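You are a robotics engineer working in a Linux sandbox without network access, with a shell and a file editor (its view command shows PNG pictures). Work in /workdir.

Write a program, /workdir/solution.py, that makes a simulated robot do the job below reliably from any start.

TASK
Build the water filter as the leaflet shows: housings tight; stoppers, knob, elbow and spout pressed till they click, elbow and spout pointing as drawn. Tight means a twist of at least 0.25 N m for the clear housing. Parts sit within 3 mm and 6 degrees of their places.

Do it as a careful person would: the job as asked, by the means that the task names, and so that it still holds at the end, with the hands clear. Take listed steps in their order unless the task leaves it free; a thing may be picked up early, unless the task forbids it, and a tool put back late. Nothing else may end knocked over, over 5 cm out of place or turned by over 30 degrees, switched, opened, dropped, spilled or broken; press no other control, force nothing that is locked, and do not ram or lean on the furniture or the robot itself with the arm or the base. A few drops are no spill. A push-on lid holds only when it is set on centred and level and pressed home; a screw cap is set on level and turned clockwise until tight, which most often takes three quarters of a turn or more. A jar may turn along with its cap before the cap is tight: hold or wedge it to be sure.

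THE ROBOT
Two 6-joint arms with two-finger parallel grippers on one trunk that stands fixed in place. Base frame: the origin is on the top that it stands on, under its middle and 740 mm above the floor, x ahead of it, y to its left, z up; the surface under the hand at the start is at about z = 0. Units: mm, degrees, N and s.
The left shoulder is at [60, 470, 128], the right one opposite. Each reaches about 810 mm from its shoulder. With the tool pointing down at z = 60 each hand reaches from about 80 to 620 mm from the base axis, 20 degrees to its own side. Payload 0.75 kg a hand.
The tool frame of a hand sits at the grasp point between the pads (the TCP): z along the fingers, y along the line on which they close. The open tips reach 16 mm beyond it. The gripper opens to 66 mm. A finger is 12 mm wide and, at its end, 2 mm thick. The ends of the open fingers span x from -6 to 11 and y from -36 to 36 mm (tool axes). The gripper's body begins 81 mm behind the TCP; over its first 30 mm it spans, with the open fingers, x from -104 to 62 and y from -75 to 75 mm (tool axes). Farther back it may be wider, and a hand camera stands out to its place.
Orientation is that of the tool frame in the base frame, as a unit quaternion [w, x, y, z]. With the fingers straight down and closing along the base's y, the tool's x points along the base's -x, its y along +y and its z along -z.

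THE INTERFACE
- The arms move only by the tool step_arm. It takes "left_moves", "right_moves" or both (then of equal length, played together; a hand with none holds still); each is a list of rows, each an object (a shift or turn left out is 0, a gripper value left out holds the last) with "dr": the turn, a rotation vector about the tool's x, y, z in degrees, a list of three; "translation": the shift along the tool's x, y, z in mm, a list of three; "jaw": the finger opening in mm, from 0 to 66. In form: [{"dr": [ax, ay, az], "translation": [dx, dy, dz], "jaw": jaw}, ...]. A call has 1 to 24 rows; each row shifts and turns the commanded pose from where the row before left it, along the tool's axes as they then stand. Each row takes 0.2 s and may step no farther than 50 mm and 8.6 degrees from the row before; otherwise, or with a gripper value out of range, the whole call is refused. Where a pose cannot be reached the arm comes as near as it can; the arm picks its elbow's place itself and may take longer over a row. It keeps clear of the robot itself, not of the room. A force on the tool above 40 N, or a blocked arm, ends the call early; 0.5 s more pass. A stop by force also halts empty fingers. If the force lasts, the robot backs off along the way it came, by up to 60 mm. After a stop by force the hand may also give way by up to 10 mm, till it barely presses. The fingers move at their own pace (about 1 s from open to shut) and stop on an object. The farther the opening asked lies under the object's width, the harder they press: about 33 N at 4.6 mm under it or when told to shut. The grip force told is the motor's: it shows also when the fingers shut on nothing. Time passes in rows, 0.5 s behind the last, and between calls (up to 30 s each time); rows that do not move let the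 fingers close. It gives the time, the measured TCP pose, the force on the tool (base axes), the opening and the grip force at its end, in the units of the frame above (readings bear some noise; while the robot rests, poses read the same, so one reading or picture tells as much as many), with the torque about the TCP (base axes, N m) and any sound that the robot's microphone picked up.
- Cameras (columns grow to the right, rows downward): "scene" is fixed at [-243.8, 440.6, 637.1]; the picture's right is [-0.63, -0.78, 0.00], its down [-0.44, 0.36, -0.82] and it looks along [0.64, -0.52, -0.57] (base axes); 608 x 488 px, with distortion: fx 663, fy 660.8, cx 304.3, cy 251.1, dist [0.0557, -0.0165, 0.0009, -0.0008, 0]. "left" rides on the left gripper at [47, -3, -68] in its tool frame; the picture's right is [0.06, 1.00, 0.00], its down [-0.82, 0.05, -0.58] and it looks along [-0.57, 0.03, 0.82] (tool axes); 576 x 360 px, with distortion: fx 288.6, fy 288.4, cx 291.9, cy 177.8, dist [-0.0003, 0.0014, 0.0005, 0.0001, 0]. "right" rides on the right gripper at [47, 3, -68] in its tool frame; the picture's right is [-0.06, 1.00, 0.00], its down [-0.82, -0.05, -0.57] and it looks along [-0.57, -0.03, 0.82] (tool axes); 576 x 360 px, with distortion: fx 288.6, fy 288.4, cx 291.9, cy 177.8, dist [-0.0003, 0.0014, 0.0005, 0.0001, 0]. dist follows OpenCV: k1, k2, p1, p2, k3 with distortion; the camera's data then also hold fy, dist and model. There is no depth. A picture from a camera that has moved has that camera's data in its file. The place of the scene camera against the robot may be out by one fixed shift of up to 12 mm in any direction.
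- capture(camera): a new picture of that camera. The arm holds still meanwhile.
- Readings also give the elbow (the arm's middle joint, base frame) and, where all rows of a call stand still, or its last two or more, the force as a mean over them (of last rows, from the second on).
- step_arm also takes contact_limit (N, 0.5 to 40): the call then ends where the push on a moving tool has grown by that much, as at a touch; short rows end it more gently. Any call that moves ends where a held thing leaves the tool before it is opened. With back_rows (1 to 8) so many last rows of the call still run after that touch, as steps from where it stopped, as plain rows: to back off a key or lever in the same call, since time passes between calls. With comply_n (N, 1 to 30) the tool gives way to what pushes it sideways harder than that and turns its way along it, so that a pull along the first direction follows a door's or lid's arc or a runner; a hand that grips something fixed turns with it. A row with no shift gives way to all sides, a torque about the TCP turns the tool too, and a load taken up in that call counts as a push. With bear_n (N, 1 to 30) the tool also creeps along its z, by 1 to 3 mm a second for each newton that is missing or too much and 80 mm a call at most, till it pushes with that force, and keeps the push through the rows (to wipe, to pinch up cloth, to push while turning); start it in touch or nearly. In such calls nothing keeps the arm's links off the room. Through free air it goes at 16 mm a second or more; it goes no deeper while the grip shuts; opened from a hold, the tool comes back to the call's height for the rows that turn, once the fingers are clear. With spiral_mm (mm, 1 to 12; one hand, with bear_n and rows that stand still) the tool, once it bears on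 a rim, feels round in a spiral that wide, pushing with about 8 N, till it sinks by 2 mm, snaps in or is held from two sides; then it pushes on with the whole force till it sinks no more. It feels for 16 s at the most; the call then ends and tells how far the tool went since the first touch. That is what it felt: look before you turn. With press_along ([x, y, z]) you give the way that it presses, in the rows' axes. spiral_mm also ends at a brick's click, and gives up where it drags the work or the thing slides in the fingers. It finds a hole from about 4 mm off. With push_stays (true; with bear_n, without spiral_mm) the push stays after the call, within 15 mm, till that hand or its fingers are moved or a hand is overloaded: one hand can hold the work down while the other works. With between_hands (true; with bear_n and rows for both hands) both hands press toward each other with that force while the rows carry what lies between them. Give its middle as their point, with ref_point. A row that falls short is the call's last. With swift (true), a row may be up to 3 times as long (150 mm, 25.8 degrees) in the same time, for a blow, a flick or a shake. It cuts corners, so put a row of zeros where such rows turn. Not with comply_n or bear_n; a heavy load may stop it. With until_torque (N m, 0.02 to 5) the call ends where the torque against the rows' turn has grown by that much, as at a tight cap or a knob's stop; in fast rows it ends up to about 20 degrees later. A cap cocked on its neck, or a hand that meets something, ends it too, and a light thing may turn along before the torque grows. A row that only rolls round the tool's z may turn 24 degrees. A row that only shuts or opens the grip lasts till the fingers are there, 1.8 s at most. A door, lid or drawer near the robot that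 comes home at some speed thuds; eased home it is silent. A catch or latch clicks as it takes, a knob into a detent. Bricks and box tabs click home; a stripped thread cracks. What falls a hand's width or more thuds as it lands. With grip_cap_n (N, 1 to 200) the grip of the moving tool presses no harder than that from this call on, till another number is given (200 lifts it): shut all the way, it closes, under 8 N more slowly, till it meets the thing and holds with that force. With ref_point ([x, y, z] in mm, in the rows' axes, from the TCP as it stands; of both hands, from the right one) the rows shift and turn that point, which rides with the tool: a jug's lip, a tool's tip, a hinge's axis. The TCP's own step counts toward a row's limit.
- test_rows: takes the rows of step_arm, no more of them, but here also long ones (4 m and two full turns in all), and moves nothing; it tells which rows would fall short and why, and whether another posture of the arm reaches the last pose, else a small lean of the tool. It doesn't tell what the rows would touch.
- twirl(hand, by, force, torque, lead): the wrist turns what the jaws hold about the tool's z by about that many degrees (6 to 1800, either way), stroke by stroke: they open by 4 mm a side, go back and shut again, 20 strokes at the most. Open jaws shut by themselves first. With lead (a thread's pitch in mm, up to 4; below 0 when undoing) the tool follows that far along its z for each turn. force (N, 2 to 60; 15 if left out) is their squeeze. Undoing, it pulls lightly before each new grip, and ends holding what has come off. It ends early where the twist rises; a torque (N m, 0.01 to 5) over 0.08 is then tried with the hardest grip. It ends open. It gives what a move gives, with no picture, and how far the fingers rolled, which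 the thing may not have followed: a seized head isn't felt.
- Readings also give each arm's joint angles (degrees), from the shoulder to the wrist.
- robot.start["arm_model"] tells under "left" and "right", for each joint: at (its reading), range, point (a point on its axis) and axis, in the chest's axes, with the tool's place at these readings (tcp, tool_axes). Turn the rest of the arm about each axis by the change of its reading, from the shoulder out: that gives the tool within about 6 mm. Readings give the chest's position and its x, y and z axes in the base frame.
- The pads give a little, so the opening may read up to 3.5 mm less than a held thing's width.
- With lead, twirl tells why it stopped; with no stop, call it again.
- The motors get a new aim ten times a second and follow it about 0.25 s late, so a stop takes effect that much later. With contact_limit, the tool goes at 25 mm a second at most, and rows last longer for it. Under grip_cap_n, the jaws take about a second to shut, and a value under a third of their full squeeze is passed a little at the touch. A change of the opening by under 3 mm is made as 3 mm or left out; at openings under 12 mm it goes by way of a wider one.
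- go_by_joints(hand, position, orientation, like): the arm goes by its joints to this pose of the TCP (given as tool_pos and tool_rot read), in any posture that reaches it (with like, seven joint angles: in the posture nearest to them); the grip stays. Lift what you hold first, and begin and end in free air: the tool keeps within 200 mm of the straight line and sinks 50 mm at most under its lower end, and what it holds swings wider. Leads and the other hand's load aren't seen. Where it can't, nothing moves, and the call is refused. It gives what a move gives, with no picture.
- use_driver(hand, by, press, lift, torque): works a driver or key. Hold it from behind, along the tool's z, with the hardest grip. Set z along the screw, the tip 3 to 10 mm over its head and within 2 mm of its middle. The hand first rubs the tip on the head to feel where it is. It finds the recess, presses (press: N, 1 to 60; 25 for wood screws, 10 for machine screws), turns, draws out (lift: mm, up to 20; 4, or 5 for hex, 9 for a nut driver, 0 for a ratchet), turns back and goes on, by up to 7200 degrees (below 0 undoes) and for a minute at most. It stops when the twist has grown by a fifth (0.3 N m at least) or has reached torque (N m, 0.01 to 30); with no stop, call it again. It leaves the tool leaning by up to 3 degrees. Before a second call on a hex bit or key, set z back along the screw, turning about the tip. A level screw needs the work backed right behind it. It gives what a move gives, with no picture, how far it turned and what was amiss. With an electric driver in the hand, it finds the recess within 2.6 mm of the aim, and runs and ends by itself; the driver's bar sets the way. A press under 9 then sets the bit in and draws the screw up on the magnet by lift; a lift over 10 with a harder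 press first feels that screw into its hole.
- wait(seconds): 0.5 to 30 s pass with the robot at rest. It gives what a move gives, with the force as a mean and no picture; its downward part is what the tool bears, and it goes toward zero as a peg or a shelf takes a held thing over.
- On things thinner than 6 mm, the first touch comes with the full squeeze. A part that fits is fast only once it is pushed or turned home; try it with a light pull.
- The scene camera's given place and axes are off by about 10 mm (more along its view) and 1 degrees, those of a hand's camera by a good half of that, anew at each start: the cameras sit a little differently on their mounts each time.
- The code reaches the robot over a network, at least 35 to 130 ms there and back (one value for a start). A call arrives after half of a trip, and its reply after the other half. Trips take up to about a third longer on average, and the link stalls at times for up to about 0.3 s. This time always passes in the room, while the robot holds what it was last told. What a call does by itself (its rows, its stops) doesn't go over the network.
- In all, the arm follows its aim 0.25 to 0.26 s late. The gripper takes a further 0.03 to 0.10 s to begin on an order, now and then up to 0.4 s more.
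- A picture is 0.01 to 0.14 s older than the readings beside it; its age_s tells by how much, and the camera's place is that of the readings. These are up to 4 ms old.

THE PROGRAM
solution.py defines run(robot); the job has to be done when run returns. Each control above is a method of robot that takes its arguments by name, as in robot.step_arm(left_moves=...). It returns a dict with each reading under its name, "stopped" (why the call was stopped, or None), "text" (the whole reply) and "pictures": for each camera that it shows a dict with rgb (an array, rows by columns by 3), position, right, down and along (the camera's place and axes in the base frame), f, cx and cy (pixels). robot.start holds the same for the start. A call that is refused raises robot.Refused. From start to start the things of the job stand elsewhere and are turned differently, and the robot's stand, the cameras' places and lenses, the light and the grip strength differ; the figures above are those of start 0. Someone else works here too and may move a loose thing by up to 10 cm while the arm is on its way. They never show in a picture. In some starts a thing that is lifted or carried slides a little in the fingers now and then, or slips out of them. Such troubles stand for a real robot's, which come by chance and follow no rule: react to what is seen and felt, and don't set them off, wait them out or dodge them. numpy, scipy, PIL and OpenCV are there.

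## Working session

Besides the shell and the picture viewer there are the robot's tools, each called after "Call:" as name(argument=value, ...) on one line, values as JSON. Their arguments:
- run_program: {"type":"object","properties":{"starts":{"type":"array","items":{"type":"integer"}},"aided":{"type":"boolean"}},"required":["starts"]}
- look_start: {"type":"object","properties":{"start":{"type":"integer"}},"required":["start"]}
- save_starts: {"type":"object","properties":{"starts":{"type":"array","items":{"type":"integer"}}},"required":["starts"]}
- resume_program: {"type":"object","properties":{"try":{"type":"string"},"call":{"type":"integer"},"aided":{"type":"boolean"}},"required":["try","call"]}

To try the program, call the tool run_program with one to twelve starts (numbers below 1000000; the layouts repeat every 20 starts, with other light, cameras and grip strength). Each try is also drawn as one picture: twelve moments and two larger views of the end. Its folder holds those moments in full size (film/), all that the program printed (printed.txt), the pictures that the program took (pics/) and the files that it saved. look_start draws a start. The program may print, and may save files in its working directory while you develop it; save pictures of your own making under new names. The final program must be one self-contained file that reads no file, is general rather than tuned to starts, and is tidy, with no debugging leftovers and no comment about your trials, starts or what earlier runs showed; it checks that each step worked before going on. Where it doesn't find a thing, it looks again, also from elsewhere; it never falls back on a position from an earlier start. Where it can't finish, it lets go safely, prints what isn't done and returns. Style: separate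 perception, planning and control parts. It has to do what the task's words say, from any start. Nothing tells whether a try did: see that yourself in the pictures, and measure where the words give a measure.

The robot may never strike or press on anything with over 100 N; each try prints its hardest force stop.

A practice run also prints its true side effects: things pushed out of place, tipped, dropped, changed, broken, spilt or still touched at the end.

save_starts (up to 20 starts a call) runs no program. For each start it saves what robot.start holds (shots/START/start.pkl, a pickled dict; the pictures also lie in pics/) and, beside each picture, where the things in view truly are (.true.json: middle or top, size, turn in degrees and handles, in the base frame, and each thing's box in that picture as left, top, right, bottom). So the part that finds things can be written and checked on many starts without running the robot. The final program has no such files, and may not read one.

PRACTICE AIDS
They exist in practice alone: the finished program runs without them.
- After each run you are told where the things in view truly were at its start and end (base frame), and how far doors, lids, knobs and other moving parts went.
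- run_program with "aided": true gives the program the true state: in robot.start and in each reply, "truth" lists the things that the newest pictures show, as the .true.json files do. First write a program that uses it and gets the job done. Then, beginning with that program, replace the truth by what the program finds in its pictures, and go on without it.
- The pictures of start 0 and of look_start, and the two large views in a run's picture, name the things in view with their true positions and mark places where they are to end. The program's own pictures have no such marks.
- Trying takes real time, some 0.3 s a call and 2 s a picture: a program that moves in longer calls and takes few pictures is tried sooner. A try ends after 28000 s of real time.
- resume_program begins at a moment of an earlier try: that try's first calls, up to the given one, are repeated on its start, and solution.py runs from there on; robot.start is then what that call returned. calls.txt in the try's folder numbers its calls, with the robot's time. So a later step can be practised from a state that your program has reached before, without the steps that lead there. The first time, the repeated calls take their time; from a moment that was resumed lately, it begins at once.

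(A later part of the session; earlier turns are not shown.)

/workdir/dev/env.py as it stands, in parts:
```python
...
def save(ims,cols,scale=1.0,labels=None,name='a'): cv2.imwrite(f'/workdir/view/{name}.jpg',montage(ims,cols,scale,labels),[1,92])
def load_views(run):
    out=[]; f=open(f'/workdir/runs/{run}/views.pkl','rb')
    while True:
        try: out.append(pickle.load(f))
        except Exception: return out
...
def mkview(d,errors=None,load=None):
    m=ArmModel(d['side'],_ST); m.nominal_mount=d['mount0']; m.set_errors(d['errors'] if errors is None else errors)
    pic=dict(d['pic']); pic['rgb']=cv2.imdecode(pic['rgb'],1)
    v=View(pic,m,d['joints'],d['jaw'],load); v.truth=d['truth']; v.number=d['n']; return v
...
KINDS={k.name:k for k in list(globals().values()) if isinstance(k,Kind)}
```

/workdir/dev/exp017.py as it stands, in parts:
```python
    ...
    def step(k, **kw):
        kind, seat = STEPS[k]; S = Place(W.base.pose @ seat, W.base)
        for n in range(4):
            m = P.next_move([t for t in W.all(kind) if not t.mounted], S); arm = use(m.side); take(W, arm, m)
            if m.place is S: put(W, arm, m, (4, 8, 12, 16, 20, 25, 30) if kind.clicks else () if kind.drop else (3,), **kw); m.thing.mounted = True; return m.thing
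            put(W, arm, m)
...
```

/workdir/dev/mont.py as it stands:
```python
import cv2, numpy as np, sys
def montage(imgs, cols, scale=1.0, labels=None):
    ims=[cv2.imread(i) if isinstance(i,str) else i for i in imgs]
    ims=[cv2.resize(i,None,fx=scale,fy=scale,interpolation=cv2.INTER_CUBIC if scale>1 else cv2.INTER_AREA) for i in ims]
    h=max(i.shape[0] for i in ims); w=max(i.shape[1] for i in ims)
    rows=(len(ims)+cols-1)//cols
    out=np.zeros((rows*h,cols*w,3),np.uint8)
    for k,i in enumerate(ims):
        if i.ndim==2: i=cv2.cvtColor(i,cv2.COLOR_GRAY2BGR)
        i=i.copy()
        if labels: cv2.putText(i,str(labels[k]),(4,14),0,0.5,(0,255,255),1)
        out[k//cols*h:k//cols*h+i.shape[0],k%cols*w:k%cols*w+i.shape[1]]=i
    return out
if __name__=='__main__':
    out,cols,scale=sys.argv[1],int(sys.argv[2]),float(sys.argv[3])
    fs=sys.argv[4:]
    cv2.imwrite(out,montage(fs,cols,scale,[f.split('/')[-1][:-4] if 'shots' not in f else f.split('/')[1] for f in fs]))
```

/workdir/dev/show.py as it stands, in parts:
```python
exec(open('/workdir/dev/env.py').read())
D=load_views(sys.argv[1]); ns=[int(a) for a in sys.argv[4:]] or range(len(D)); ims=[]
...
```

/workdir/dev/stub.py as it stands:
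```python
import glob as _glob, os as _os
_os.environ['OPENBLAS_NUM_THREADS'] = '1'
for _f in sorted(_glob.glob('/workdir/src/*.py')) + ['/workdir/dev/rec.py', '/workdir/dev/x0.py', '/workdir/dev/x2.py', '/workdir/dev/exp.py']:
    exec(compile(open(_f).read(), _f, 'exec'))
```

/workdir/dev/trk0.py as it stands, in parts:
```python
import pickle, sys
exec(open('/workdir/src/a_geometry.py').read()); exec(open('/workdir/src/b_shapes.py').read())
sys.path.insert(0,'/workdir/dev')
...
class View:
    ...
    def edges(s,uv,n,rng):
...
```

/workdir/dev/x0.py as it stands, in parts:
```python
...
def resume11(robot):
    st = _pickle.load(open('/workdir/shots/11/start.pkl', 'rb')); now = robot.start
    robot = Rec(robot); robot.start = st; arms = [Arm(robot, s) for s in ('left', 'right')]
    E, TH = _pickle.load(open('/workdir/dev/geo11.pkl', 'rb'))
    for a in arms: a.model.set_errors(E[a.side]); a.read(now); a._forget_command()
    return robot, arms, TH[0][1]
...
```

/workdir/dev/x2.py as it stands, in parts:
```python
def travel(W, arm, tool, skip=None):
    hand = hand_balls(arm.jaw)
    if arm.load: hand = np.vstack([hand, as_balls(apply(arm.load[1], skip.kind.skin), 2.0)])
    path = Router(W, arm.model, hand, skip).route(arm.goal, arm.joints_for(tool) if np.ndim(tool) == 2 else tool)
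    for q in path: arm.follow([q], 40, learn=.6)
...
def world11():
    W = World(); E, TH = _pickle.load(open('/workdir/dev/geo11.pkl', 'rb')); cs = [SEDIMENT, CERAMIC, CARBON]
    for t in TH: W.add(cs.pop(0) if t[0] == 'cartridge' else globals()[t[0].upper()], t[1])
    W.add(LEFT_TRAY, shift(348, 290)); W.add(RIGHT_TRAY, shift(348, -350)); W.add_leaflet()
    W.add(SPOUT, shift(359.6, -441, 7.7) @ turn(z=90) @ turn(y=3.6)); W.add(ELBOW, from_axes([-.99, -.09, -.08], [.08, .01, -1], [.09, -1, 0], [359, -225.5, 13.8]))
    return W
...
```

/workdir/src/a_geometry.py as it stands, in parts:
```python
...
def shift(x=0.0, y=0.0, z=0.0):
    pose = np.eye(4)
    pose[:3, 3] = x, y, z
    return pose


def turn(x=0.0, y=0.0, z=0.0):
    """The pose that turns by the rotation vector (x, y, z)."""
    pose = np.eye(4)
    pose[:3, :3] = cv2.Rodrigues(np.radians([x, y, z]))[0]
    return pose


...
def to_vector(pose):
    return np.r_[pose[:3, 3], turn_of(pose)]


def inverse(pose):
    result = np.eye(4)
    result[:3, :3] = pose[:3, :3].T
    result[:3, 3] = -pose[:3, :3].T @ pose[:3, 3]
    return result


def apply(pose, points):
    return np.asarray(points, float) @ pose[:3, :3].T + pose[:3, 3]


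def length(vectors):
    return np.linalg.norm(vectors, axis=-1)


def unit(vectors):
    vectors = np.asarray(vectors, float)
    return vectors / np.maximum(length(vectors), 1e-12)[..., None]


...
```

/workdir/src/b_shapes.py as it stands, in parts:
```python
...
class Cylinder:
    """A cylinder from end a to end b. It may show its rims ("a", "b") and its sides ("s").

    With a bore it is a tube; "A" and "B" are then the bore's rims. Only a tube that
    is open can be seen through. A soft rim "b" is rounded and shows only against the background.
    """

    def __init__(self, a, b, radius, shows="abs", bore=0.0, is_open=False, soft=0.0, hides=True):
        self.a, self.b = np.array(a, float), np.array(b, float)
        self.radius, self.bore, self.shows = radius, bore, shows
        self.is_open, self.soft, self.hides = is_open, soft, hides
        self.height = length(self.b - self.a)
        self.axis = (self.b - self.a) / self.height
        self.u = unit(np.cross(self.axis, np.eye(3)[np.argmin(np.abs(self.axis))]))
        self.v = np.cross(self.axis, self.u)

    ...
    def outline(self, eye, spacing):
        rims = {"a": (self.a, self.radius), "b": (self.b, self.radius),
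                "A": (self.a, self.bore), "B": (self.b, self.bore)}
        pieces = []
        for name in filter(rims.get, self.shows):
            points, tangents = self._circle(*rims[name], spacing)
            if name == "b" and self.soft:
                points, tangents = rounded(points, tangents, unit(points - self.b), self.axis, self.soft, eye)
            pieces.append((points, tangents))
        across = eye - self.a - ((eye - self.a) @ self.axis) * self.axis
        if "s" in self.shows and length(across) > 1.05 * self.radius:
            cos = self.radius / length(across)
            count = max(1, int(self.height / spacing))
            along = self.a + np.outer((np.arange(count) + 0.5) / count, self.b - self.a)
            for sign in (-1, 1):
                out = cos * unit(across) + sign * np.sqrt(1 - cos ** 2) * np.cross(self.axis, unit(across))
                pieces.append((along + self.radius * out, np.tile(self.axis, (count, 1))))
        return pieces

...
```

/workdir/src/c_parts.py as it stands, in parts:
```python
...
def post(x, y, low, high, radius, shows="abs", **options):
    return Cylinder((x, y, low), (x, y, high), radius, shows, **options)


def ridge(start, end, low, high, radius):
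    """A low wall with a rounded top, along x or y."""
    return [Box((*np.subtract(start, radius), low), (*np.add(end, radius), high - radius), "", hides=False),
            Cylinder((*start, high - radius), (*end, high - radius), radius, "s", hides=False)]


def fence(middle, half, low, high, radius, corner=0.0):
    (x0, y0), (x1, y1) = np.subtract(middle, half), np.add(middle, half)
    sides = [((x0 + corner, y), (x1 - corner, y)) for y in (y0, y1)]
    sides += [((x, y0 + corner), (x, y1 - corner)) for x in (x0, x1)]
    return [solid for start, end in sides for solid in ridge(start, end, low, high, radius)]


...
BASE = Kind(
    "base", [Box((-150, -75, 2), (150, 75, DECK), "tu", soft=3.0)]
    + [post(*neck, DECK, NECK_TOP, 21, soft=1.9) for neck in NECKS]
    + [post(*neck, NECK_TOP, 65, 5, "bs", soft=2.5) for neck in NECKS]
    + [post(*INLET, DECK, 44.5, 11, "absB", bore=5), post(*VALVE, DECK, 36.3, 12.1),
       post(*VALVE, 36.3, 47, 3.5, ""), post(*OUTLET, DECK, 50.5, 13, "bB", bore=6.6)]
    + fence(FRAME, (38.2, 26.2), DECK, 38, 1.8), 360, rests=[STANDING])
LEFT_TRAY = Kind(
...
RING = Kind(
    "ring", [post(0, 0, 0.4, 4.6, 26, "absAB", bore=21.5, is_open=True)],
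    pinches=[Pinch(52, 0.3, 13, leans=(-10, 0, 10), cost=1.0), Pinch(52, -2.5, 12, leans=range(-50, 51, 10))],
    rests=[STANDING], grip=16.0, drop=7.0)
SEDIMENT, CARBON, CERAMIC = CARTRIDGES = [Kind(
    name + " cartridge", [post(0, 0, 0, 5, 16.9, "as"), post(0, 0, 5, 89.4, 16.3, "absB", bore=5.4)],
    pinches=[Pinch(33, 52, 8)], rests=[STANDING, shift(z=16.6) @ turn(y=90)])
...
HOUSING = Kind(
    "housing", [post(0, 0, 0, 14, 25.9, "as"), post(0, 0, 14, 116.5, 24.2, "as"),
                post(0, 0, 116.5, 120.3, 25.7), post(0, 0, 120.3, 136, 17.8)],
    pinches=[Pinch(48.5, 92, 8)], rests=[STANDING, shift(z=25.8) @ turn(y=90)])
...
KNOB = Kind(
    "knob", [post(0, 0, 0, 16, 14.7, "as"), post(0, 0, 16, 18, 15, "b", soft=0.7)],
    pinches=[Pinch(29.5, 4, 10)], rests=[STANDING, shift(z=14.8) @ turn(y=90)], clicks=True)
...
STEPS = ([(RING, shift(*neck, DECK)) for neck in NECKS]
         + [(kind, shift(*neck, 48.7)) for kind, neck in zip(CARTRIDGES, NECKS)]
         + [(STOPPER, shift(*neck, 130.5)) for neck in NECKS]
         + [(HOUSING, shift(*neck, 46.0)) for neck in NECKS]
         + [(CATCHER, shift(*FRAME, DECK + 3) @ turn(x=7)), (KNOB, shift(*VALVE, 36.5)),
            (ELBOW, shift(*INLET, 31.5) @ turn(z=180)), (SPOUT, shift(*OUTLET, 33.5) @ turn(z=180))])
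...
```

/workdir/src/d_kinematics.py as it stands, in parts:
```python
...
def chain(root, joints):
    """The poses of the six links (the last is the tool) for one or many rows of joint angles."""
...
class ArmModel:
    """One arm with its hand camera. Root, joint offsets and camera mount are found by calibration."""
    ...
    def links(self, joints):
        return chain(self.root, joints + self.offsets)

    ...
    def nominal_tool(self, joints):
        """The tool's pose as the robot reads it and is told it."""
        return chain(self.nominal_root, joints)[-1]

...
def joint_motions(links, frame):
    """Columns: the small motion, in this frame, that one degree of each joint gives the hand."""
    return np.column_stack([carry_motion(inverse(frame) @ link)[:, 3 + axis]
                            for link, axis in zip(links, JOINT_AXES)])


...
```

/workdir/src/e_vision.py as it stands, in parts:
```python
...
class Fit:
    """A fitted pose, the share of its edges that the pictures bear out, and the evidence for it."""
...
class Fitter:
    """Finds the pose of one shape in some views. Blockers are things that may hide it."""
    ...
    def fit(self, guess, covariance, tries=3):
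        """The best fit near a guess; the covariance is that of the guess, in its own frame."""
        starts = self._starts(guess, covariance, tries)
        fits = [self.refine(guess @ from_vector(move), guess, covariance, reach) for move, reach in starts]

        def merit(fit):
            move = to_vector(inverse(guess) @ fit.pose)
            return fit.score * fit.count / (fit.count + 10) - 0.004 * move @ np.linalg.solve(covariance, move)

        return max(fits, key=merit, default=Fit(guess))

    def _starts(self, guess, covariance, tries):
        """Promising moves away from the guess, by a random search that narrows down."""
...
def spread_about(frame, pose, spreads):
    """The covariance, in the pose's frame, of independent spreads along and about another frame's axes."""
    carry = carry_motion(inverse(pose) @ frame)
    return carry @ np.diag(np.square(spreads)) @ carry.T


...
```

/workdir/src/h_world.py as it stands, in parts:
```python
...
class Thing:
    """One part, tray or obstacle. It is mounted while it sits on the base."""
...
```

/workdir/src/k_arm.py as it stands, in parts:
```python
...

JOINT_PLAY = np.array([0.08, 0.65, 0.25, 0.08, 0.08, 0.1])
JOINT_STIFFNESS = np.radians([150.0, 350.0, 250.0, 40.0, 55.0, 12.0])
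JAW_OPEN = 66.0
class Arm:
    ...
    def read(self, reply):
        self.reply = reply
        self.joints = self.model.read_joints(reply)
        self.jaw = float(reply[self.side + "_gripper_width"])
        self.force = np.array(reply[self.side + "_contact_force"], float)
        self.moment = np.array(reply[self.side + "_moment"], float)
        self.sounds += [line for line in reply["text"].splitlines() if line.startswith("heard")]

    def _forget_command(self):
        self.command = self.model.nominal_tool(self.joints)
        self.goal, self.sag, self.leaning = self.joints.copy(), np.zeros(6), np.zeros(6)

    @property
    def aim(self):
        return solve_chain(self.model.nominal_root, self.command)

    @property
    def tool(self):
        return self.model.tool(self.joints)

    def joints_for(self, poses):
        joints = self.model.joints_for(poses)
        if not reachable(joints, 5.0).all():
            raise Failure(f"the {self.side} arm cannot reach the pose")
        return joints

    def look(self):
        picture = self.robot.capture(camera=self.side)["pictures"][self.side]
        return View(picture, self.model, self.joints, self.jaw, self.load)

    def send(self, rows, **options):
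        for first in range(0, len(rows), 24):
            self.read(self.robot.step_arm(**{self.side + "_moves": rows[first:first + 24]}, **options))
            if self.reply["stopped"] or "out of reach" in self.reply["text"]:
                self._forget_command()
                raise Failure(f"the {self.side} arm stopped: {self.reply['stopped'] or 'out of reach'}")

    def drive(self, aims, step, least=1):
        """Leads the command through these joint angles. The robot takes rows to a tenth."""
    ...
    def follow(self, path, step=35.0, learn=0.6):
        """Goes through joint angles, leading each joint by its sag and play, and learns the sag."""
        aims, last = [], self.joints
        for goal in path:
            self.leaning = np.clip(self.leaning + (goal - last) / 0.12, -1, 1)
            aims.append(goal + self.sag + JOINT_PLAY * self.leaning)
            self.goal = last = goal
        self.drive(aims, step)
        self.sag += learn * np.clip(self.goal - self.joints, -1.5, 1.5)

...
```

```bash
cd /workdir && cat > /tmp/t.py <<'E'
exec(open('dev/env.py').read())
O=pickle.load(open('runs/018_start11/id.pkl','rb')); ims=[]
e=1
S=[o for o in O if o[0]==e]; m=ArmModel(S[0][1],_ST); U=np.array([o[2] for o in S]); Q=np.array([o[3] for o in S]); TAU=[]
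for o in S:
    l=chain(m.nominal_root,o[3]); J=joint_motions(l,shift(*l[-1][:3,3])); TAU.append(np.degrees(J[:3]).T@o[4]/1000+J[3:].T@o[5])
TAU=np.array(TAU); print(np.abs(TAU).max(0))
for j in range(6):
    im=np.full((330,760,3),255,np.uint8); sc=150/np.abs(U[:,j]-U[:,j].mean()).max(); cv2.line(im,(0,165),(760,165),(0,0,0))
    for y,c in (((U[:,j]-U[:,j].mean())*sc,(0,0,220)),((Q[:,j]-Q[:,j].mean())*sc,(200,0,0)),(-TAU[:,j]/np.abs(TAU[:,j]).max()*80,(0,170,0))):
        cv2.polylines(im,[np.c_[np.arange(60)*12.5+5,165-y].astype(np.int32)],False,c,1,cv2.LINE_AA)
    cv2.putText(im,f'full {150/sc:.2f}',(600,20),0,.6,(0,0,0)); ims.append(im)
save(ims,2,1,[f'q{j+1}' for j in range(6)])
E
python3 /tmp/t.py
```

```text
[0.97 2.62 4.72 0.41 3.75 0.09]
```

View /workdir/view/a.jpg

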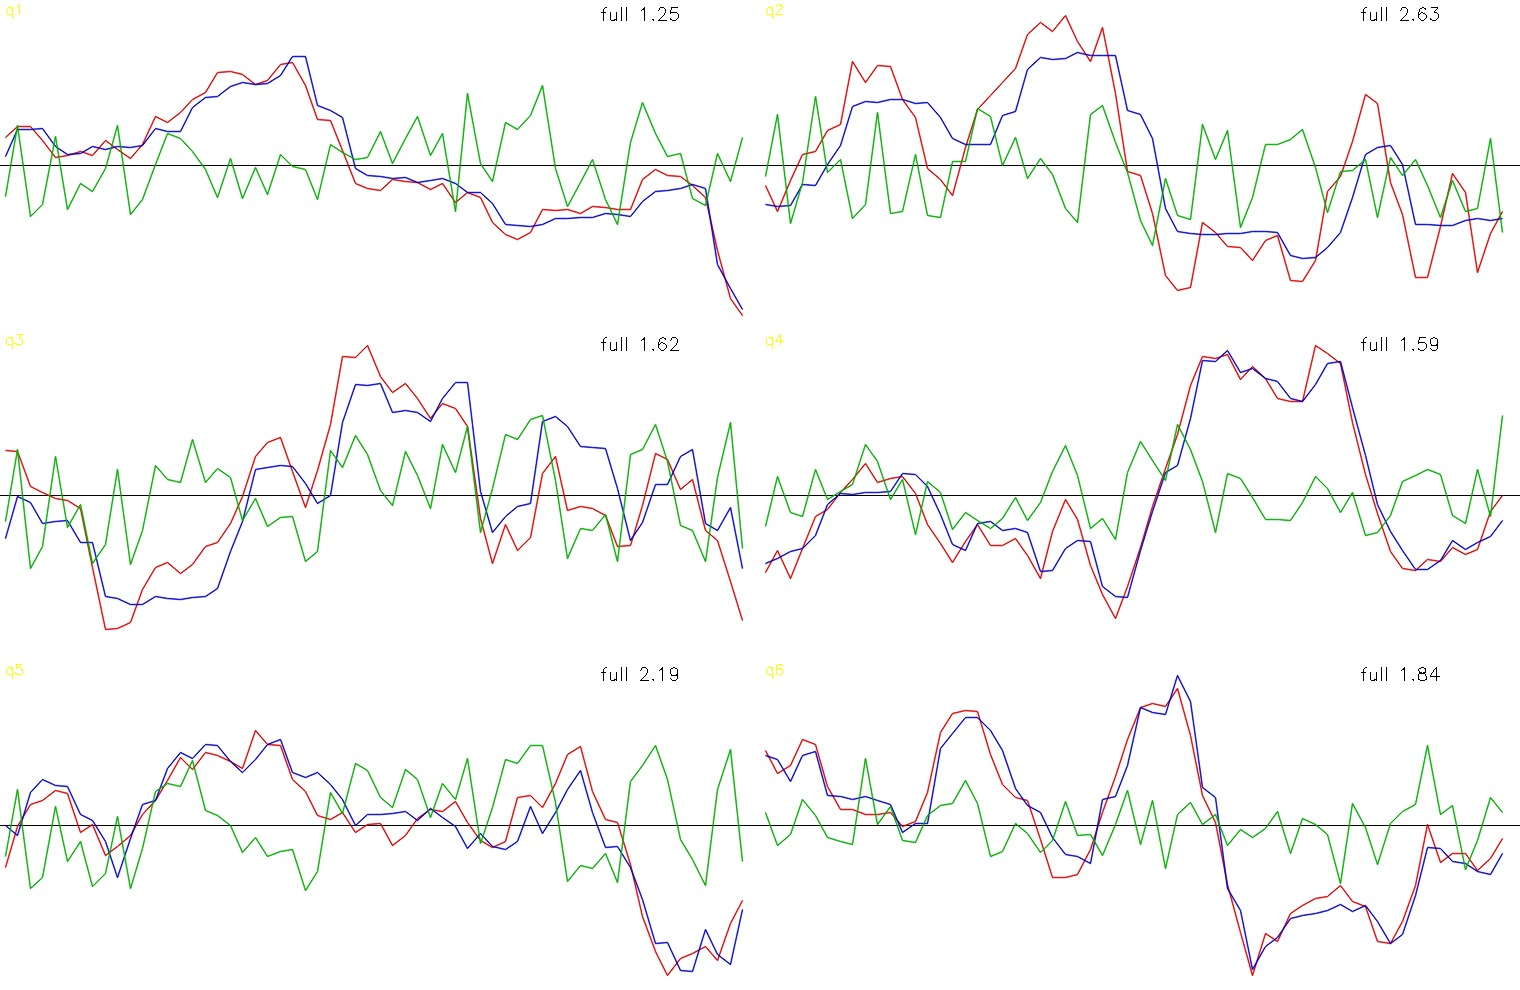

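```bash
cd /workdir && cat > /tmp/t.py <<'E'
exec(open('dev/env.py').read())
O=pickle.load(open('runs/018_start11/id.pkl','rb'))
for e,r in ((1,range(39,58)),(2,range(8,30))):
    S=[o for o in O if o[0]==e]; m=ArmModel(S[0][1],_ST); U=np.array([o[2] for o in S]); Q=np.array([o[3] for o in S])
    for k in r:
        R=turn(z=-Q[k,0])[:3,:3]; f=lambda q: R@m.nominal_tool(q)[:3,3]
        print(k,'du',(U[k]-U[k-1])[[1,2,4]],'dq',(Q[k]-Q[k-1])[[1,2,4]],'u-q',(U[k]-Q[k])[[1,2,4]],'dX',(f(U[k])-f(U[k-1])).round(1),'F',(R@S[k][4]).round(0))
E
python3 /tmp/t.py | tr -s ' '; sed -n 30,34p runs/018_start11/calls.txt | cut -c1-250
```

```text
39 du [-0.24 -0.49 -0.1 ] dq [ 0.03 -0.44 -0.19] u-q [-0.9 -1.07 -0.07] dX [ 2.2 -1.4 5. ] F [ 5. 1. -2.]
40 du [0.36 0.42 0.08] dq [-0. 0.17 -0.05] u-q [-0.53 -0.82 0.07] dX [-1.7 -1.4 -5.8] F [15. -0. 1.]
41 du [ 0.08 -0.28 0.65] dq [-0.02 0.1 0.13] u-q [-0.43 -1.2 0.59] dX [-1.2 -1.1 0.5] F [13. -0. 1.]
42 du [-0.78 0.13 0.03] dq [-0.4 0.04 0.51] u-q [-0.81 -1.11 0.11] dX [-0.6 0.5 6.6] F [20. -0. 2.]
43 du [-0.02 0.7 -0.18] dq [-0.06 0.88 -0.4 ] u-q [-0.78 -1.3 0.33] dX [-1.9 1.7 -3.5] F [20. -1. 2.]
44 du [0.37 0.18 0.36] dq [0.02 0.05 0.31] u-q [-0.43 -1.16 0.37] dX [-1.9 2. -4.2] F [ 4. 0. -1.]
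45 du [ 1.21 -0.58 0.42] dq [ 0.18 -0.1 0.34] u-q [ 0.59 -1.64 0.46] dX [ 0.5 -0.2 -8.2] F [-14. 0. -3.]
46 du [0.28 0.04 0.12] dq [ 0.26 -0.21 0.28] u-q [ 0.6 -1.39 0.3 ] dX [-0.6 -0.7 -2.8] F [-9. 0. 0.]
47 du [ 0.6 -0.01 -0.66] dq [ 0.62 -0.01 -0.62] u-q [ 0.59 -1.39 0.26] dX [ 2.2 -1.6 -5.8] F [-9. -1. 0.]
48 du [ 0.82 -0.08 -0.42] dq [ 0.75 -0.01 -0.5 ] u-q [ 0.67 -1.46 0.35] dX [ 1.5 -2. -7.5] F [-5. 0. 1.]
49 du [-0.15 -0.33 -0.04] dq [ 0.11 -0.43 0.01] u-q [ 0.4 -1.37 0.3 ] dX [ 1.5 -1.6 3. ] F [-15. 1. -3.]
50 du [-1.38 0.01 -0.61] dq [ 0.04 -0.57 -0.3 ] u-q [-1.02 -0.79 -0.01] dX [ 2.5 -1.4 12.8] F [11. -0. 0.]
51 du [-0.57 0.43 -0.77] dq [-0.33 0.19 -0.48] u-q [-1.26 -0.55 -0.3 ] dX [1.1 1.7 3.1] F [14. -1. -1.]
52 du [-1.09 0.57 -0.51] dq [-1.06 0.42 -0.64] u-q [-1.29 -0.4 -0.17] dX [-0.3 0.7 7.3] F [20. -0. 0.]
53 du [-0.01 -0.07 -0.35] dq [0. 0. 0.02] u-q [-1.31 -0.47 -0.53] dX [ 1.5 -0.1 0.6] F [12. 0. -1.]
54 du [ 0.9 -0.32 0.25] dq [-0.01 0.29 -0.41] u-q [-0.4 -1.08 0.12] dX [ 0.3 -0.1 -6.8] F [-4. -0. -4.]
55 du [0.93 0.11 0.07] dq [-0.01 0.08 -0.01] u-q [ 0.54 -1.06 0.21] dX [-0.8 -0.2 -9.3] F [-9. 0. -1.]
56 du [-0.34 -0.55 0.1 ] dq [ 0.08 -0.81 0.61] u-q [ 0.11 -0.8 -0.31] dX [ 1.8 -1.2 6.2] F [-15. 0. -3.]
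57 du [-1.39 -0.11 -0.21] dq [ 0.04 -0.08 -0.38] u-q [-1.33 -0.84 -0.14] dX [ 1.4 -4. 13.9] F [ 9. 0. -3.]
8 du [-1.07 0.08 -0.09] dq [-1.28 0.13 -0.38] u-q [-1.67 -0.89 0.11] dX [ 0.2 -0.9 12.4] F [13. 0. -4.]
9 du [-1.25 -0. -0.17] dq [-0.82 -0.34 0.26] u-q [-2.1 -0.54 -0.32] dX [ 0.3 -2.2 15.1] F [ 6. 1. -6.]
10 du [ 0.61 -0.14 -0.17] dq [-0.07 0.42 -0.8 ] u-q [-1.42 -1.11 0.31] dX [ 1. -0.9 -5.8] F [24. -0. -1.]
11 du [ 1.12 -0.2 -0.18] dq [-0.02 0.07 -0.13] u-q [-0.28 -1.38 0.25] dX [ 1.2 -1.5 -11.3] F [2. 0. 0.]
12 du [ 1.38 0.55 -0.42] dq [ 0.22 0.82 -0.77] u-q [ 0.88 -1.66 0.6 ] dX [ -0.8 -1. -19.6] F [ 0. -0. 5.]
13 du [ 0.6 -0.04 -0.68] dq [ 0.67 0.11 -0.08] u-q [ 0.81 -1.8 0.01] dX [ 1.7 1.4 -5.5] F [-10. 0. 1.]
14 du [ 0.51 -0.07 0.03] dq [ 0.42 0.18 -0.65] u-q [ 0.9 -2.05 0.68] dX [-0.2 1.3 -5.7] F [-15. -1. 0.]
15 du [ 0.23 -0.31 0.27] dq [ 0.5 -0.56 0.56] u-q [ 0.63 -1.8 0.39] dX [ 0.1 -0.9 -1.1] F [-18. 1. -2.]
16 du [ 0.02 -0.27 0.16] dq [ 0.29 -0.63 0.27] u-q [ 0.36 -1.44 0.28] dX [ 0.5 -1.9 1.4] F [-19. 0. -1.]
17 du [-0.21 0.18 0.13] dq [ 0. -0.1 0.29] u-q [ 0.15 -1.17 0.12] dX [-0.8 -1.6 0.9] F [-1. 1. 2.]
18 du [-0.02 -0.01 0.41] dq [-0.01 0.02 0.24] u-q [ 0.15 -1.2 0.29] dX [-1.1 -0.8 -0.7] F [-3. 0. 1.]
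19 du [-0.88 0.05 0.21] dq [0.01 0.06 0.24] u-q [-0.75 -1.2 0.26] dX [-0.4 0.1 9.6] F [16. -0. 1.]
20 du [0.32 0.15 0.14] dq [-0.01 -0.3 0.44] u-q [-0.41 -0.76 -0.04] dX [-1. -0.8 -5.2] F [-7. 0. -2.]
21 du [-0.58 -0.12 0.18] dq [ 0. -0.12 0.17] u-q [-0.99 -0.76 -0.03] dX [0.1 0.4 7.3] F [ 2. -1. -2.]
22 du [ 0.55 -0.23 0.17] dq [ 0.01 0.41 -0.49] u-q [-0.45 -1.4 0.63] dX [-0. 2.1 -5.2] F [13. -1. 0.]
23 du [ 0.04 1.09 -0.04] dq [0.02 0.02 0.79] u-q [-0.43 -0.33 -0.21] dX [-3.5 3.2 -8.3] F [-14. 0. -1.]
24 du [0.39 0.07 0.13] dq [0. 0.21 0.03] u-q [-0.04 -0.47 -0.11] dX [-0.9 3.5 -5.3] F [4. 1. 4.]
25 du [-0.55 -0.34 0.16] dq [-0.03 0.06 0.27] u-q [-0.56 -0.87 -0.23] dX [0.9 2.5 8.6] F [-4. 0. -1.]
26 du [-0.65 -0.03 -0.32] dq [-0. 0.22 -0.79] u-q [-1.21 -1.12 0.24] dX [1.3 1.9 8.7] F [20. -1. -0.]
27 du [-0.29 -0.06 0.15] dq [ 0. 0.22 -0.18] u-q [-1.5 -1.4 0.57] dX [-0.1 1.9 3.7] F [15. -0. -3.]
28 du [ 1.28 -0.11 0.15] dq [ 0.02 -0.42 0.68] u-q [-0.24 -1.09 0.05] dX [ -0.6 -1.4 -14.6] F [-11. 0. -2.]
29 du [ 0.68 -0.07 0.27] dq [ 0.18 -0.09 0.09] u-q [ 0.26 -1.07 0.23] dX [-1. 0.3 -8.2] F [-16. -1. -0.]
30 54.6 s step_arm
31 55.4 s step_arm
32 56.2 s step_arm
33 57.0 s step_arm
34 57.8 s step_arm
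```

```bash
cd /workdir && cat > dev/exp.py <<'E'
def run(robot):
    robot, (L, R), B = resume11(robot); W = world11(); rnd = np.random.default_rng(1); out = []
    arm = R; travel(W, L, PARK); travel(W, arm, shift(190, 200, 90) @ turn(z=80) @ turn(y=-35) @ DOWN); u0 = arm.aim; d = np.zeros(6); v = np.zeros(6)
    for k in range(12):
        v = .5 * v + rnd.normal(size=6) * np.array([.12, .55, .3, .25, .25, .25]); d = .85 * d + v
        arm.drive([u0 + d], 20, 1 + 3 * (k >= 8)); s = ''
        for n in range(4):
            if n: arm.send([{}] * (1 if n < 3 else 5))
            s += f' | {(arm.aim - arm.joints)[[1, 2, 4]]} {arm.force[1]:.0f} {arm.force[2]:.0f}'
        log(s)
E
python3 dev/dry.py 11
```

```text
ok {'calls': 50, 'views': 0}
```

Call:
resume_program(try="009_start11", call=29, aided=true)

```text
start 11: the program ran to its end; ended at 110 s after 50 calls; force stops 0; side effects: none; picture: runs/019_start11/film.png
truly, at the start (base frame, mm): filter base middle [293.0, 7.0, 33.0], turned 26.0 degrees; seal ring middle [266.0, 374.0, 14.0], turned -90.0 degrees; sediment cartridge middle [443.0, 206.0, 49.0], turned -90.0 degrees; seal ring middle [266.0, 290.0, 14.0], turned -90.0 degrees; carbon cartridge middle [443.0, 374.0, 49.0], turned -90.0 degrees; seal ring middle [266.0, 206.0, 14.0], turned -90.0 degrees; ceramic cartridge middle [443.0, 290.0, 49.0], turned -90.0 degrees; drip catcher middle [263.0, -390.0, 14.0], turned -90.0 degrees; green stopper middle [363.0, 374.0, 13.0], turned -90.0 degrees; clear housing middle [446.0, -266.0, 72.0], turned -90.0 degrees; green stopper middle [334.0, 327.0, 13.0], turned 64.0 degrees; clear housing middle [446.0, -350.0, 72.0], turned -90.0 degrees; green stopper middle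 [331.0, 231.0, 13.0], turned -13.0 degrees; clear housing middle [446.0, -434.0, 72.0], turned -90.0 degrees; inlet elbow middle [353.0, -245.0, 12.0], turned 6.0 degrees; valve knob middle [298.0, -312.0, 13.0], turned 121.0 degrees
truly, at the end (base frame, mm): filter base middle [293.0, 7.0, 33.0], turned 26.0 degrees; seal ring middle [266.0, 374.0, 14.0], turned -90.0 degrees; sediment cartridge middle [443.0, 206.0, 49.0], turned -90.0 degrees; seal ring middle [266.0, 290.0, 14.0], turned -90.0 degrees; carbon cartridge middle [443.0, 374.0, 49.0], turned -90.0 degrees; seal ring middle [266.0, 206.0, 14.0], turned -90.0 degrees; ceramic cartridge middle [443.0, 290.0, 49.0], turned -90.0 degrees; drip catcher middle [263.0, -390.0, 14.0], turned -90.0 degrees; green stopper middle [363.0, 374.0, 13.0], turned -90.0 degrees; clear housing middle [446.0, -266.0, 72.0], turned -90.0 degrees; green stopper middle [334.0, 327.0, 13.0], turned 64.0 degrees; clear housing middle [446.0, -350.0, 72.0], turned -90.0 degrees; green stopper middle [331.0, 231.0, 13.0], turned -13.0 degrees; clear housing middle [446.0, -434.0, 72.0], turned -90.0 degrees; inlet elbow middle [353.0, -245.0, 12.0], turned 6.0 degrees; valve knob middle [298.0, -312.0, 13.0], turned 121.0 degrees
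```

```bash
cd /workdir && tr -s ' ' < runs/019_start11/log.txt
```

```text
[6] | [ 0.53 -0.99 0.19] -2 2 | [ 0.53 -0.99 0.19] -2 3 | [ 0.53 -0.99 0.19] -3 3 | [ 0.53 -0.99 0.19] -3 3
[10] | [ 0.36 -0.83 -0.14] -8 2 | [ 0.36 -0.83 -0.14] -9 3 | [ 0.36 -0.83 -0.14] -10 2 | [ 0.36 -0.83 -0.14] -8 2
[14] | [ 0.29 -0.85 -0.25] -16 -1 | [ 0.29 -0.85 -0.25] -18 -1 | [ 0.29 -0.85 -0.25] -16 -1 | [ 0.29 -0.85 -0.25] -16 -1
[18] | [ 0.13 -0.97 0.16] 2 2 | [ 0.13 -0.97 0.16] 1 2 | [ 0.13 -0.97 0.16] 2 1 | [ 0.13 -0.97 0.16] 3 1
[22] | [-1.13 -1.31 0.3 ] 21 -0 | [-1.15 -1.34 0.37] 22 -2 | [-1.14 -1.34 0.37] 22 -1 | [-1.14 -1.34 0.37] 21 -1
[26] | [-1.64 -1.34 0.09] 5 -4 | [-1.64 -1.32 0.02] 5 -6 | [-1.64 -1.32 0.02] 6 -6 | [-1.64 -1.32 0.02] 5 -6
[30] | [-1.92 -0.64 -0.53] 5 -5 | [-1.92 -0.63 -0.52] 9 -5 | [-1.92 -0.63 -0.52] 9 -4 | [-1.92 -0.63 -0.52] 9 -4
[34] | [-2.17 -0.24 -0.77] 8 -4 | [-2.17 -0.24 -0.77] 9 -4 | [-2.17 -0.24 -0.77] 8 -4 | [-2.17 -0.24 -0.77] 8 -4
[38] | [-1.24 -1.46 0.65] 14 -2 | [-1.24 -1.46 0.65] 13 -2 | [-1.24 -1.46 0.65] 14 -1 | [-1.24 -1.46 0.65] 13 -2
[42] | [-1.41 -0.75 -0.27] 7 -3 | [-1.42 -0.74 -0.26] 6 -4 | [-1.42 -0.74 -0.26] 6 -3 | [-1.42 -0.74 -0.26] 5 -3
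[46] | [-1.08 -1. -0.03] 18 1 | [-1.08 -1.01 -0.03] 11 -1 | [-1.08 -1.01 -0.03] 12 -1 | [-1.08 -1.01 -0.03] 12 -1
[50] | [-0.37 -1.33 0.11] -9 -3 | [-0.37 -1.33 0.11] -9 -4 | [-0.37 -1.33 0.11] -9 -3 | [-0.36 -1.33 0.11] -8 -3
```

```bash
cd /workdir && cat > /tmp/t.py <<'E'
exec(open('dev/env.py').read())
O=pickle.load(open('runs/018_start11/id.pkl','rb'))
for e in range(3):
    S=[o for o in O if o[0]==e]; m=ArmModel(S[0][1],_ST); U=np.array([o[2] for o in S]); Q=np.array([o[3] for o in S]); T=m.nominal_tool(U); R=Rotation.from_matrix(T[:,:3,:3])
    q=R.as_quat(); q*=np.sign(q@q[0])[:,None]
    feats={**{f'quat{i}':q[:,i]*114.6 for i in range(4)},**{f'R{i}{j}':T[:,i,j]*57.3 for i in range(3) for j in range(3)},**{f'u{i+1}':U[:,i] for i in range(6)},**{f'p{i}':T[:,i,3] for i in range(3)}}
    for j in (2,3,4,5):
        d=(U-Q)[1:,j]; A=np.c_[np.ones(59),np.tanh(np.diff(Q[:,j])/.08)]; c=np.linalg.lstsq(A,d,rcond=None)[0]; r=d-A@c; P=1/np.arange(.6,9,.01); res=[]
        for n,x in feats.items():
            z=np.exp(2j*np.pi*x[1:,None]/P); z-=z.mean(0); pw=np.abs(r@z)**2/(r@r)/59*2; res.append((round(pw.max(),2),n,round(P[pw.argmax()],2)))
        B=np.c_[np.ones(59),np.diff(U,axis=0)]; cc=np.linalg.lstsq(B,r,rcond=None)[0]
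        print(e,j+1,'play %.2f sd %.2f ac %.2f lin %.2f'%(c[1],r.std(),np.corrcoef(r[1:],r[:-1])[0,1],(r-B@cc).std()),[(float(a),b,float(c)) for a,b,c in sorted(res)[::-1][:3]])
E
python3 /tmp/t.py
```

```text
0 3 play 0.35 sd 0.25 ac 0.53 lin 0.20 [(0.24, 'R22', 0.58), (0.22, 'p2', 0.22), (0.21, 'quat1', 0.37)]
0 4 play 0.08 sd 0.17 ac 0.28 lin 0.14 [(0.21, 'R21', 0.21), (0.2, 'p2', 0.15), (0.19, 'p1', 0.14)]
0 5 play 0.11 sd 0.21 ac 0.37 lin 0.17 [(0.25, 'p2', 0.17), (0.24, 'p1', 0.13), (0.2, 'p0', 0.15)]
0 6 play -0.07 sd 0.20 ac 0.54 lin 0.18 [(0.36, 'quat0', 0.14), (0.23, 'p2', 0.15), (0.22, 'u3', 0.33)]
1 3 play 0.12 sd 0.39 ac 0.71 lin 0.34 [(0.51, 'R22', 0.49), (0.49, 'quat1', 0.24), (0.42, 'R00', 0.57)]
1 4 play 0.13 sd 0.16 ac 0.22 lin 0.14 [(0.23, 'p2', 0.63), (0.23, 'R12', 0.49), (0.23, 'R01', 0.2)]
1 5 play -0.02 sd 0.28 ac 0.52 lin 0.23 [(0.29, 'R22', 0.46), (0.27, 'quat1', 0.22), (0.26, 'R00', 0.53)]
1 6 play 0.12 sd 0.18 ac 0.05 lin 0.16 [(0.24, 'p2', 0.8), (0.22, 'u6', 0.38), (0.22, 'quat2', 0.12)]
2 3 play -0.03 sd 0.39 ac 0.70 lin 0.34 [(0.24, 'p0', 0.14), (0.23, 'p1', 0.7), (0.21, 'R02', 1.54)]
2 4 play 0.02 sd 0.19 ac 0.31 lin 0.17 [(0.26, 'u6', 0.26), (0.22, 'p1', 0.19), (0.21, 'p0', 0.16)]
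2 5 play -0.11 sd 0.26 ac 0.38 lin 0.22 [(0.23, 'u6', 0.3), (0.23, 'p2', 0.13), (0.22, 'p1', 0.7)]
2 6 play 0.01 sd 0.23 ac 0.30 lin 0.20 [(0.24, 'u2', 0.22), (0.24, 'p2', 0.3), (0.21, 'p0', 0.13)]
```

```bash
cd /workdir && cat > /tmp/t.py <<'E'
exec(open('dev/env.py').read())
from scipy.optimize import minimize
O=pickle.load(open('runs/018_start11/id.pkl','rb'))
for e in range(3):
    S=[o for o in O if o[0]==e]; m=ArmModel(S[0][1],_ST); U=np.array([o[2] for o in S]); Q=np.array([o[3] for o in S])
    l=chain(m.nominal_root,Q[0]); J=joint_motions(l,shift(*l[-1][:3,3])@turn(z=Q[0,0]))[:3]
    def res(p):
        q=U[0].copy(); o=[]
        for u,y in zip(U,Q): q=np.clip(q,u-abs(p),u+abs(p)); o.append(J@(y-q))
        return np.array(o)[4:]
    r=minimize(lambda p:(res(p).var(0)*(1,1,.2)).sum(),[.1,.6,.3,.1,.1,.1],method='Powell')
    print(e,'levers',J[0].round(1),J[1].round(1),'\n   none',res(np.zeros(6)).std(0),'play',abs(r.x[:5]),res(r.x).std(0),'diff',np.diff(res(r.x),axis=0).std(0)/1.41)
E
python3 /tmp/t.py
```

```text
0 levers [-0.3 -0.4 -5.7  0.1 -3.5 -0. ] [4.5 0.  0.  3.1 0.2 0. ] 
   none [1.69 0.6  2.  ] play [0.1  0.35 0.39 0.05 0.21] [0.65 0.44 0.52] diff [0.5  0.38 0.43]
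1 levers [-0.4 -0.2 -3.7  0.  -3.5 -0. ] [9.3 0.  0.  3.5 0.  0. ] 
   none [1.   0.96 6.22] play [0.1  0.87 0.25 0.15 0.07] [0.7  0.58 1.23] diff [0.55 0.46 0.9 ]
2 levers [-0.3 -0.9 -3.5  0.  -2.9 -0. ] [11.8  0.   0.   2.7  0.2  0. ] 
   none [0.8  1.51 7.75] play [0.13 0.92 0.12 0.03 0.08] [0.73 0.78 2.12] diff [0.51 0.52 1.48]
```

```bash
cd /workdir
python3 - <<'E'
s=open('src/b_shapes.py').read()
s=s.replace('''is open can be seen through. A soft rim "b" is rounded and shows only against the background.
''','''is open can be seen through. A soft rim "b" is rounded and shows only against the background.
    A glossy side mirrors the background where the eye grazes it, and rim "a" does not show there.
''').replace("soft=0.0, hides=True):\n        self.a, self.b","soft=0.0, glossy=False, hides=True):\n        self.a, self.b").replace("self.is_open, self.soft, self.hides = is_open, soft, hides","self.is_open, self.soft, self.glossy, self.hides = is_open, soft, glossy, hides")
s=s.replace('''self.axis, self.soft, eye)
''','''self.axis, self.soft, eye)
            if name == "a" and self.glossy:
                steep = np.abs((unit(points - self.a) * unit(eye - points)).sum(1)) > 0.3
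                points, tangents = points[steep], tangents[steep]
''')
open('src/b_shapes.py','w').write(s)
s=open('src/c_parts.py').read()
s=s.replace('[post(0, 0, 0, 16, 14.7, "as"), post(0, 0, 16, 18, 15, "b", soft=0.7)]','[post(0, 0, 0, 17.6, 14.7, glossy=True)]').replace('"absB", bore=5.4','"absB", bore=6.5')
s=s.replace('def ridge(start, end, low, high, radius):','def ridge(start, end, low, high, radius, shows="s"):').replace('radius, "s", hides=False)]','radius, shows, hides=False)]').replace('corner=0.0):','corner=0.0, shows="s"):').replace('ridge(start, end, low, high, radius)]','ridge(start, end, low, high, radius, shows)]').replace('DECK, 38, 1.8)','DECK, 38, 1.8, shows="")')
open('src/c_parts.py','w').write(s)
s=open('src/e_vision.py').read()
s=s.replace("starts = self._starts(guess, covariance, tries)\n","starts = [(np.zeros(6), 3.0)] + self._starts(guess, covariance, tries)\n").replace("return max(fits, key=merit, default=Fit(guess))\n",'''return max(fits, key=merit)

    def fit_nearest(self, guess, covariances):
        """The fit under the first covariance, unless a later and wider one bears out clearly more edges."""
        best = self.fit(guess, covariances[0], 1)
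        for covariance in covariances[1:]:
            if best.score < 0.8:
                fit = self.fit(guess, covariance)
                if fit.score > best.score + 0.1 and fit.count > 0.6 * best.count:
                    best = fit
        return best
''')
open('src/e_vision.py','w').write(s)
s=open('src/k_arm.py').read()
s=s.replace("JOINT_PLAY = np.array([0.08, 0.65, 0.25, 0.08, 0.08, 0.1])\n","").replace("JOINT_PLAY * self.leaning","self.play * self.leaning").replace('''    @property
    def tool(self):''','''    @property
    def play(self):
        """How far friction lets each joint lag; at the shoulder it grows with the reach."""
        reach = length(self.model.links(self.goal)[4][:2, 3] - self.model.root[:2, 3])
        return np.array([0.09, 0.0014 * reach, 0.27, 0.06, 0.08, 0.06])

    @property
    def tool(self):''')
open('src/k_arm.py','w').write(s)
E
cat > /tmp/t.py <<'E'
exec(open('dev/env.py').read())
D=load_views('017_start11'); E,TH=pickle.load(open('dev/geo11.pkl','rb')); B=TH[0][1]
for n in (1,4,7,10,16):
    v=mkview(D[n]); k=KINDS[D[n]['load'][0]]; P=v.tool@D[n]['load'][1]; pad=v.tool@shift(2.5,0,9); c0=spread_about(pad,P,[.7,.3,.7,.5,.7,.5]); c1=c0+spread_about(np.eye(4),P,[0,0,6,0,0,0]); c2=c1+spread_about(pad,P,[2.5,.3,2.5,1,8,1])
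    for c in (c0,c1,c2):
        t0=time.time(); f=Fitter([v],k.solids,in_hand=True).fit(P,c); print(n,k.name,round(f.score,2),f.count,to_vector(inverse(P)@f.pose),round(time.time()-t0,2))
for n in (1,2,4,5,7,8,10,11,13,14,16,17):
    l=D[n]['load']; v=mkview(D[n],load=l and n!=13 and (KINDS[l[0]].solids,l[1]) or None); bl=[Thing(RING,B@STEPS[0][1])]*(n>1)+[Thing(HOUSING,B@STEPS[9][1])]*(n>10)+[Thing(KNOB,B@STEPS[13][1])]*(n>16); p=apply(inverse(B),v.tool[:3,3]); p[2]=48; s=''
    for sp in ([.6,.6,.5,.1,.1,.15],[5,5,.5,.1,.1,2]):
        f=Fitter([v],BASE.solids,bl).fit(B,spread_about(v.tool,B,[.3,.3,.4,.08,.08,.08])+np.diag(sp)**2); s+=f' | {f.score:.2f} {f.count} {apply(f.pose,p)-apply(B,p)}'
    print(n,s)
E
python3 /tmp/t.py
```

```text
1 ring 0.75 473 [ 0.01 -0.02 -0.23  0.16  0.26  0.  ] 0.08
1 ring 0.75 473 [ 0.01 -0.02 -0.25  0.16  0.24  0.  ] 0.07
1 ring 0.75 473 [ 0.01 -0.02 -0.2   0.28  0.4   0.01] 0.07
4 white cartridge 0.65 631 [-0.04 -0.2   0.68  0.04 -0.25  0.  ] 0.08
4 white cartridge 0.65 631 [-0.04 -0.2   0.69  0.04 -0.26  0.  ] 0.09
4 white cartridge 0.65 631 [-0.04 -0.2   0.7   0.04 -0.26  0.  ] 0.08
7 stopper 0.92 58 [ 0.09  0.01 -0.66  0.01  0.14  0.  ] 0.04
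7 stopper 0.92 58 [ 0.2  -0.01 -0.86  0.01  0.07 -0.  ] 0.02
7 stopper 0.92 58 [-0.23  0.02 -0.68  0.09  1.82 -0.  ] 0.04
10 housing 0.68 587 [ 2.46  0.11  0.6   0.32 -1.43 -0.03] 0.07
10 housing 0.68 587 [ 2.5   0.17  0.62  0.34 -1.45 -0.03] 0.08
10 housing 0.65 537 [ 2.51 -0.15  0.61  0.2  -1.45 -0.07] 0.13
16 knob 0.86 104 [-0.02  0.08  0.68  0.1  -0.6   0.  ] 0.05
16 knob 0.86 104 [-0.1   0.09  0.8   0.1  -0.43  0.  ] 0.02
16 knob 0.84 118 [ 1.57  0.04 -0.47  0.32 -5.03  0.01] 0.02
1  | 0.85 449 [0.01 0.17 0.32] | 0.85 448 [0.01 0.16 0.3 ]
2  | 0.82 696 [ 0.33 -0.01  0.55] | 0.82 696 [ 0.33 -0.01  0.55]
4  | 0.85 202 [-0.28  0.05  0.43] | 0.84 205 [-0.34  0.1   0.36]
5  | 0.84 255 [-0.38  0.14 -0.18] | 0.84 257 [-0.57  0.18 -0.43]
7  | 0.81 431 [-0.4  -0.51  0.16] | 0.81 432 [-0.44 -0.42  0.13]
8  | 0.80 534 [-0.2  -0.35  0.17] | 0.80 530 [-0.23 -0.15  0.22]
10  | 0.85 244 [-0.72  1.01  0.14] | 0.85 244 [-0.77  1.    0.14]
11  | 0.81 463 [-0.42  0.69 -0.31] | 0.81 463 [-0.43  0.7  -0.32]
13  | 0.73 284 [-0.9   0.31 -0.04] | 0.73 284 [-0.94  0.34 -0.07]
14  | 0.80 528 [-1.04 -0.36  0.09] | 0.79 530 [-1.05 -0.45  0.08]
16  | 0.85 144 [-0.16 -0.29  0.42] | 0.86 145 [-0.44 -0.57 -0.05]
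17  | 0.77 215 [-1.15 -1.66  0.23] | 0.83 215 [-2.06 -2.38 -0.9 ]
```

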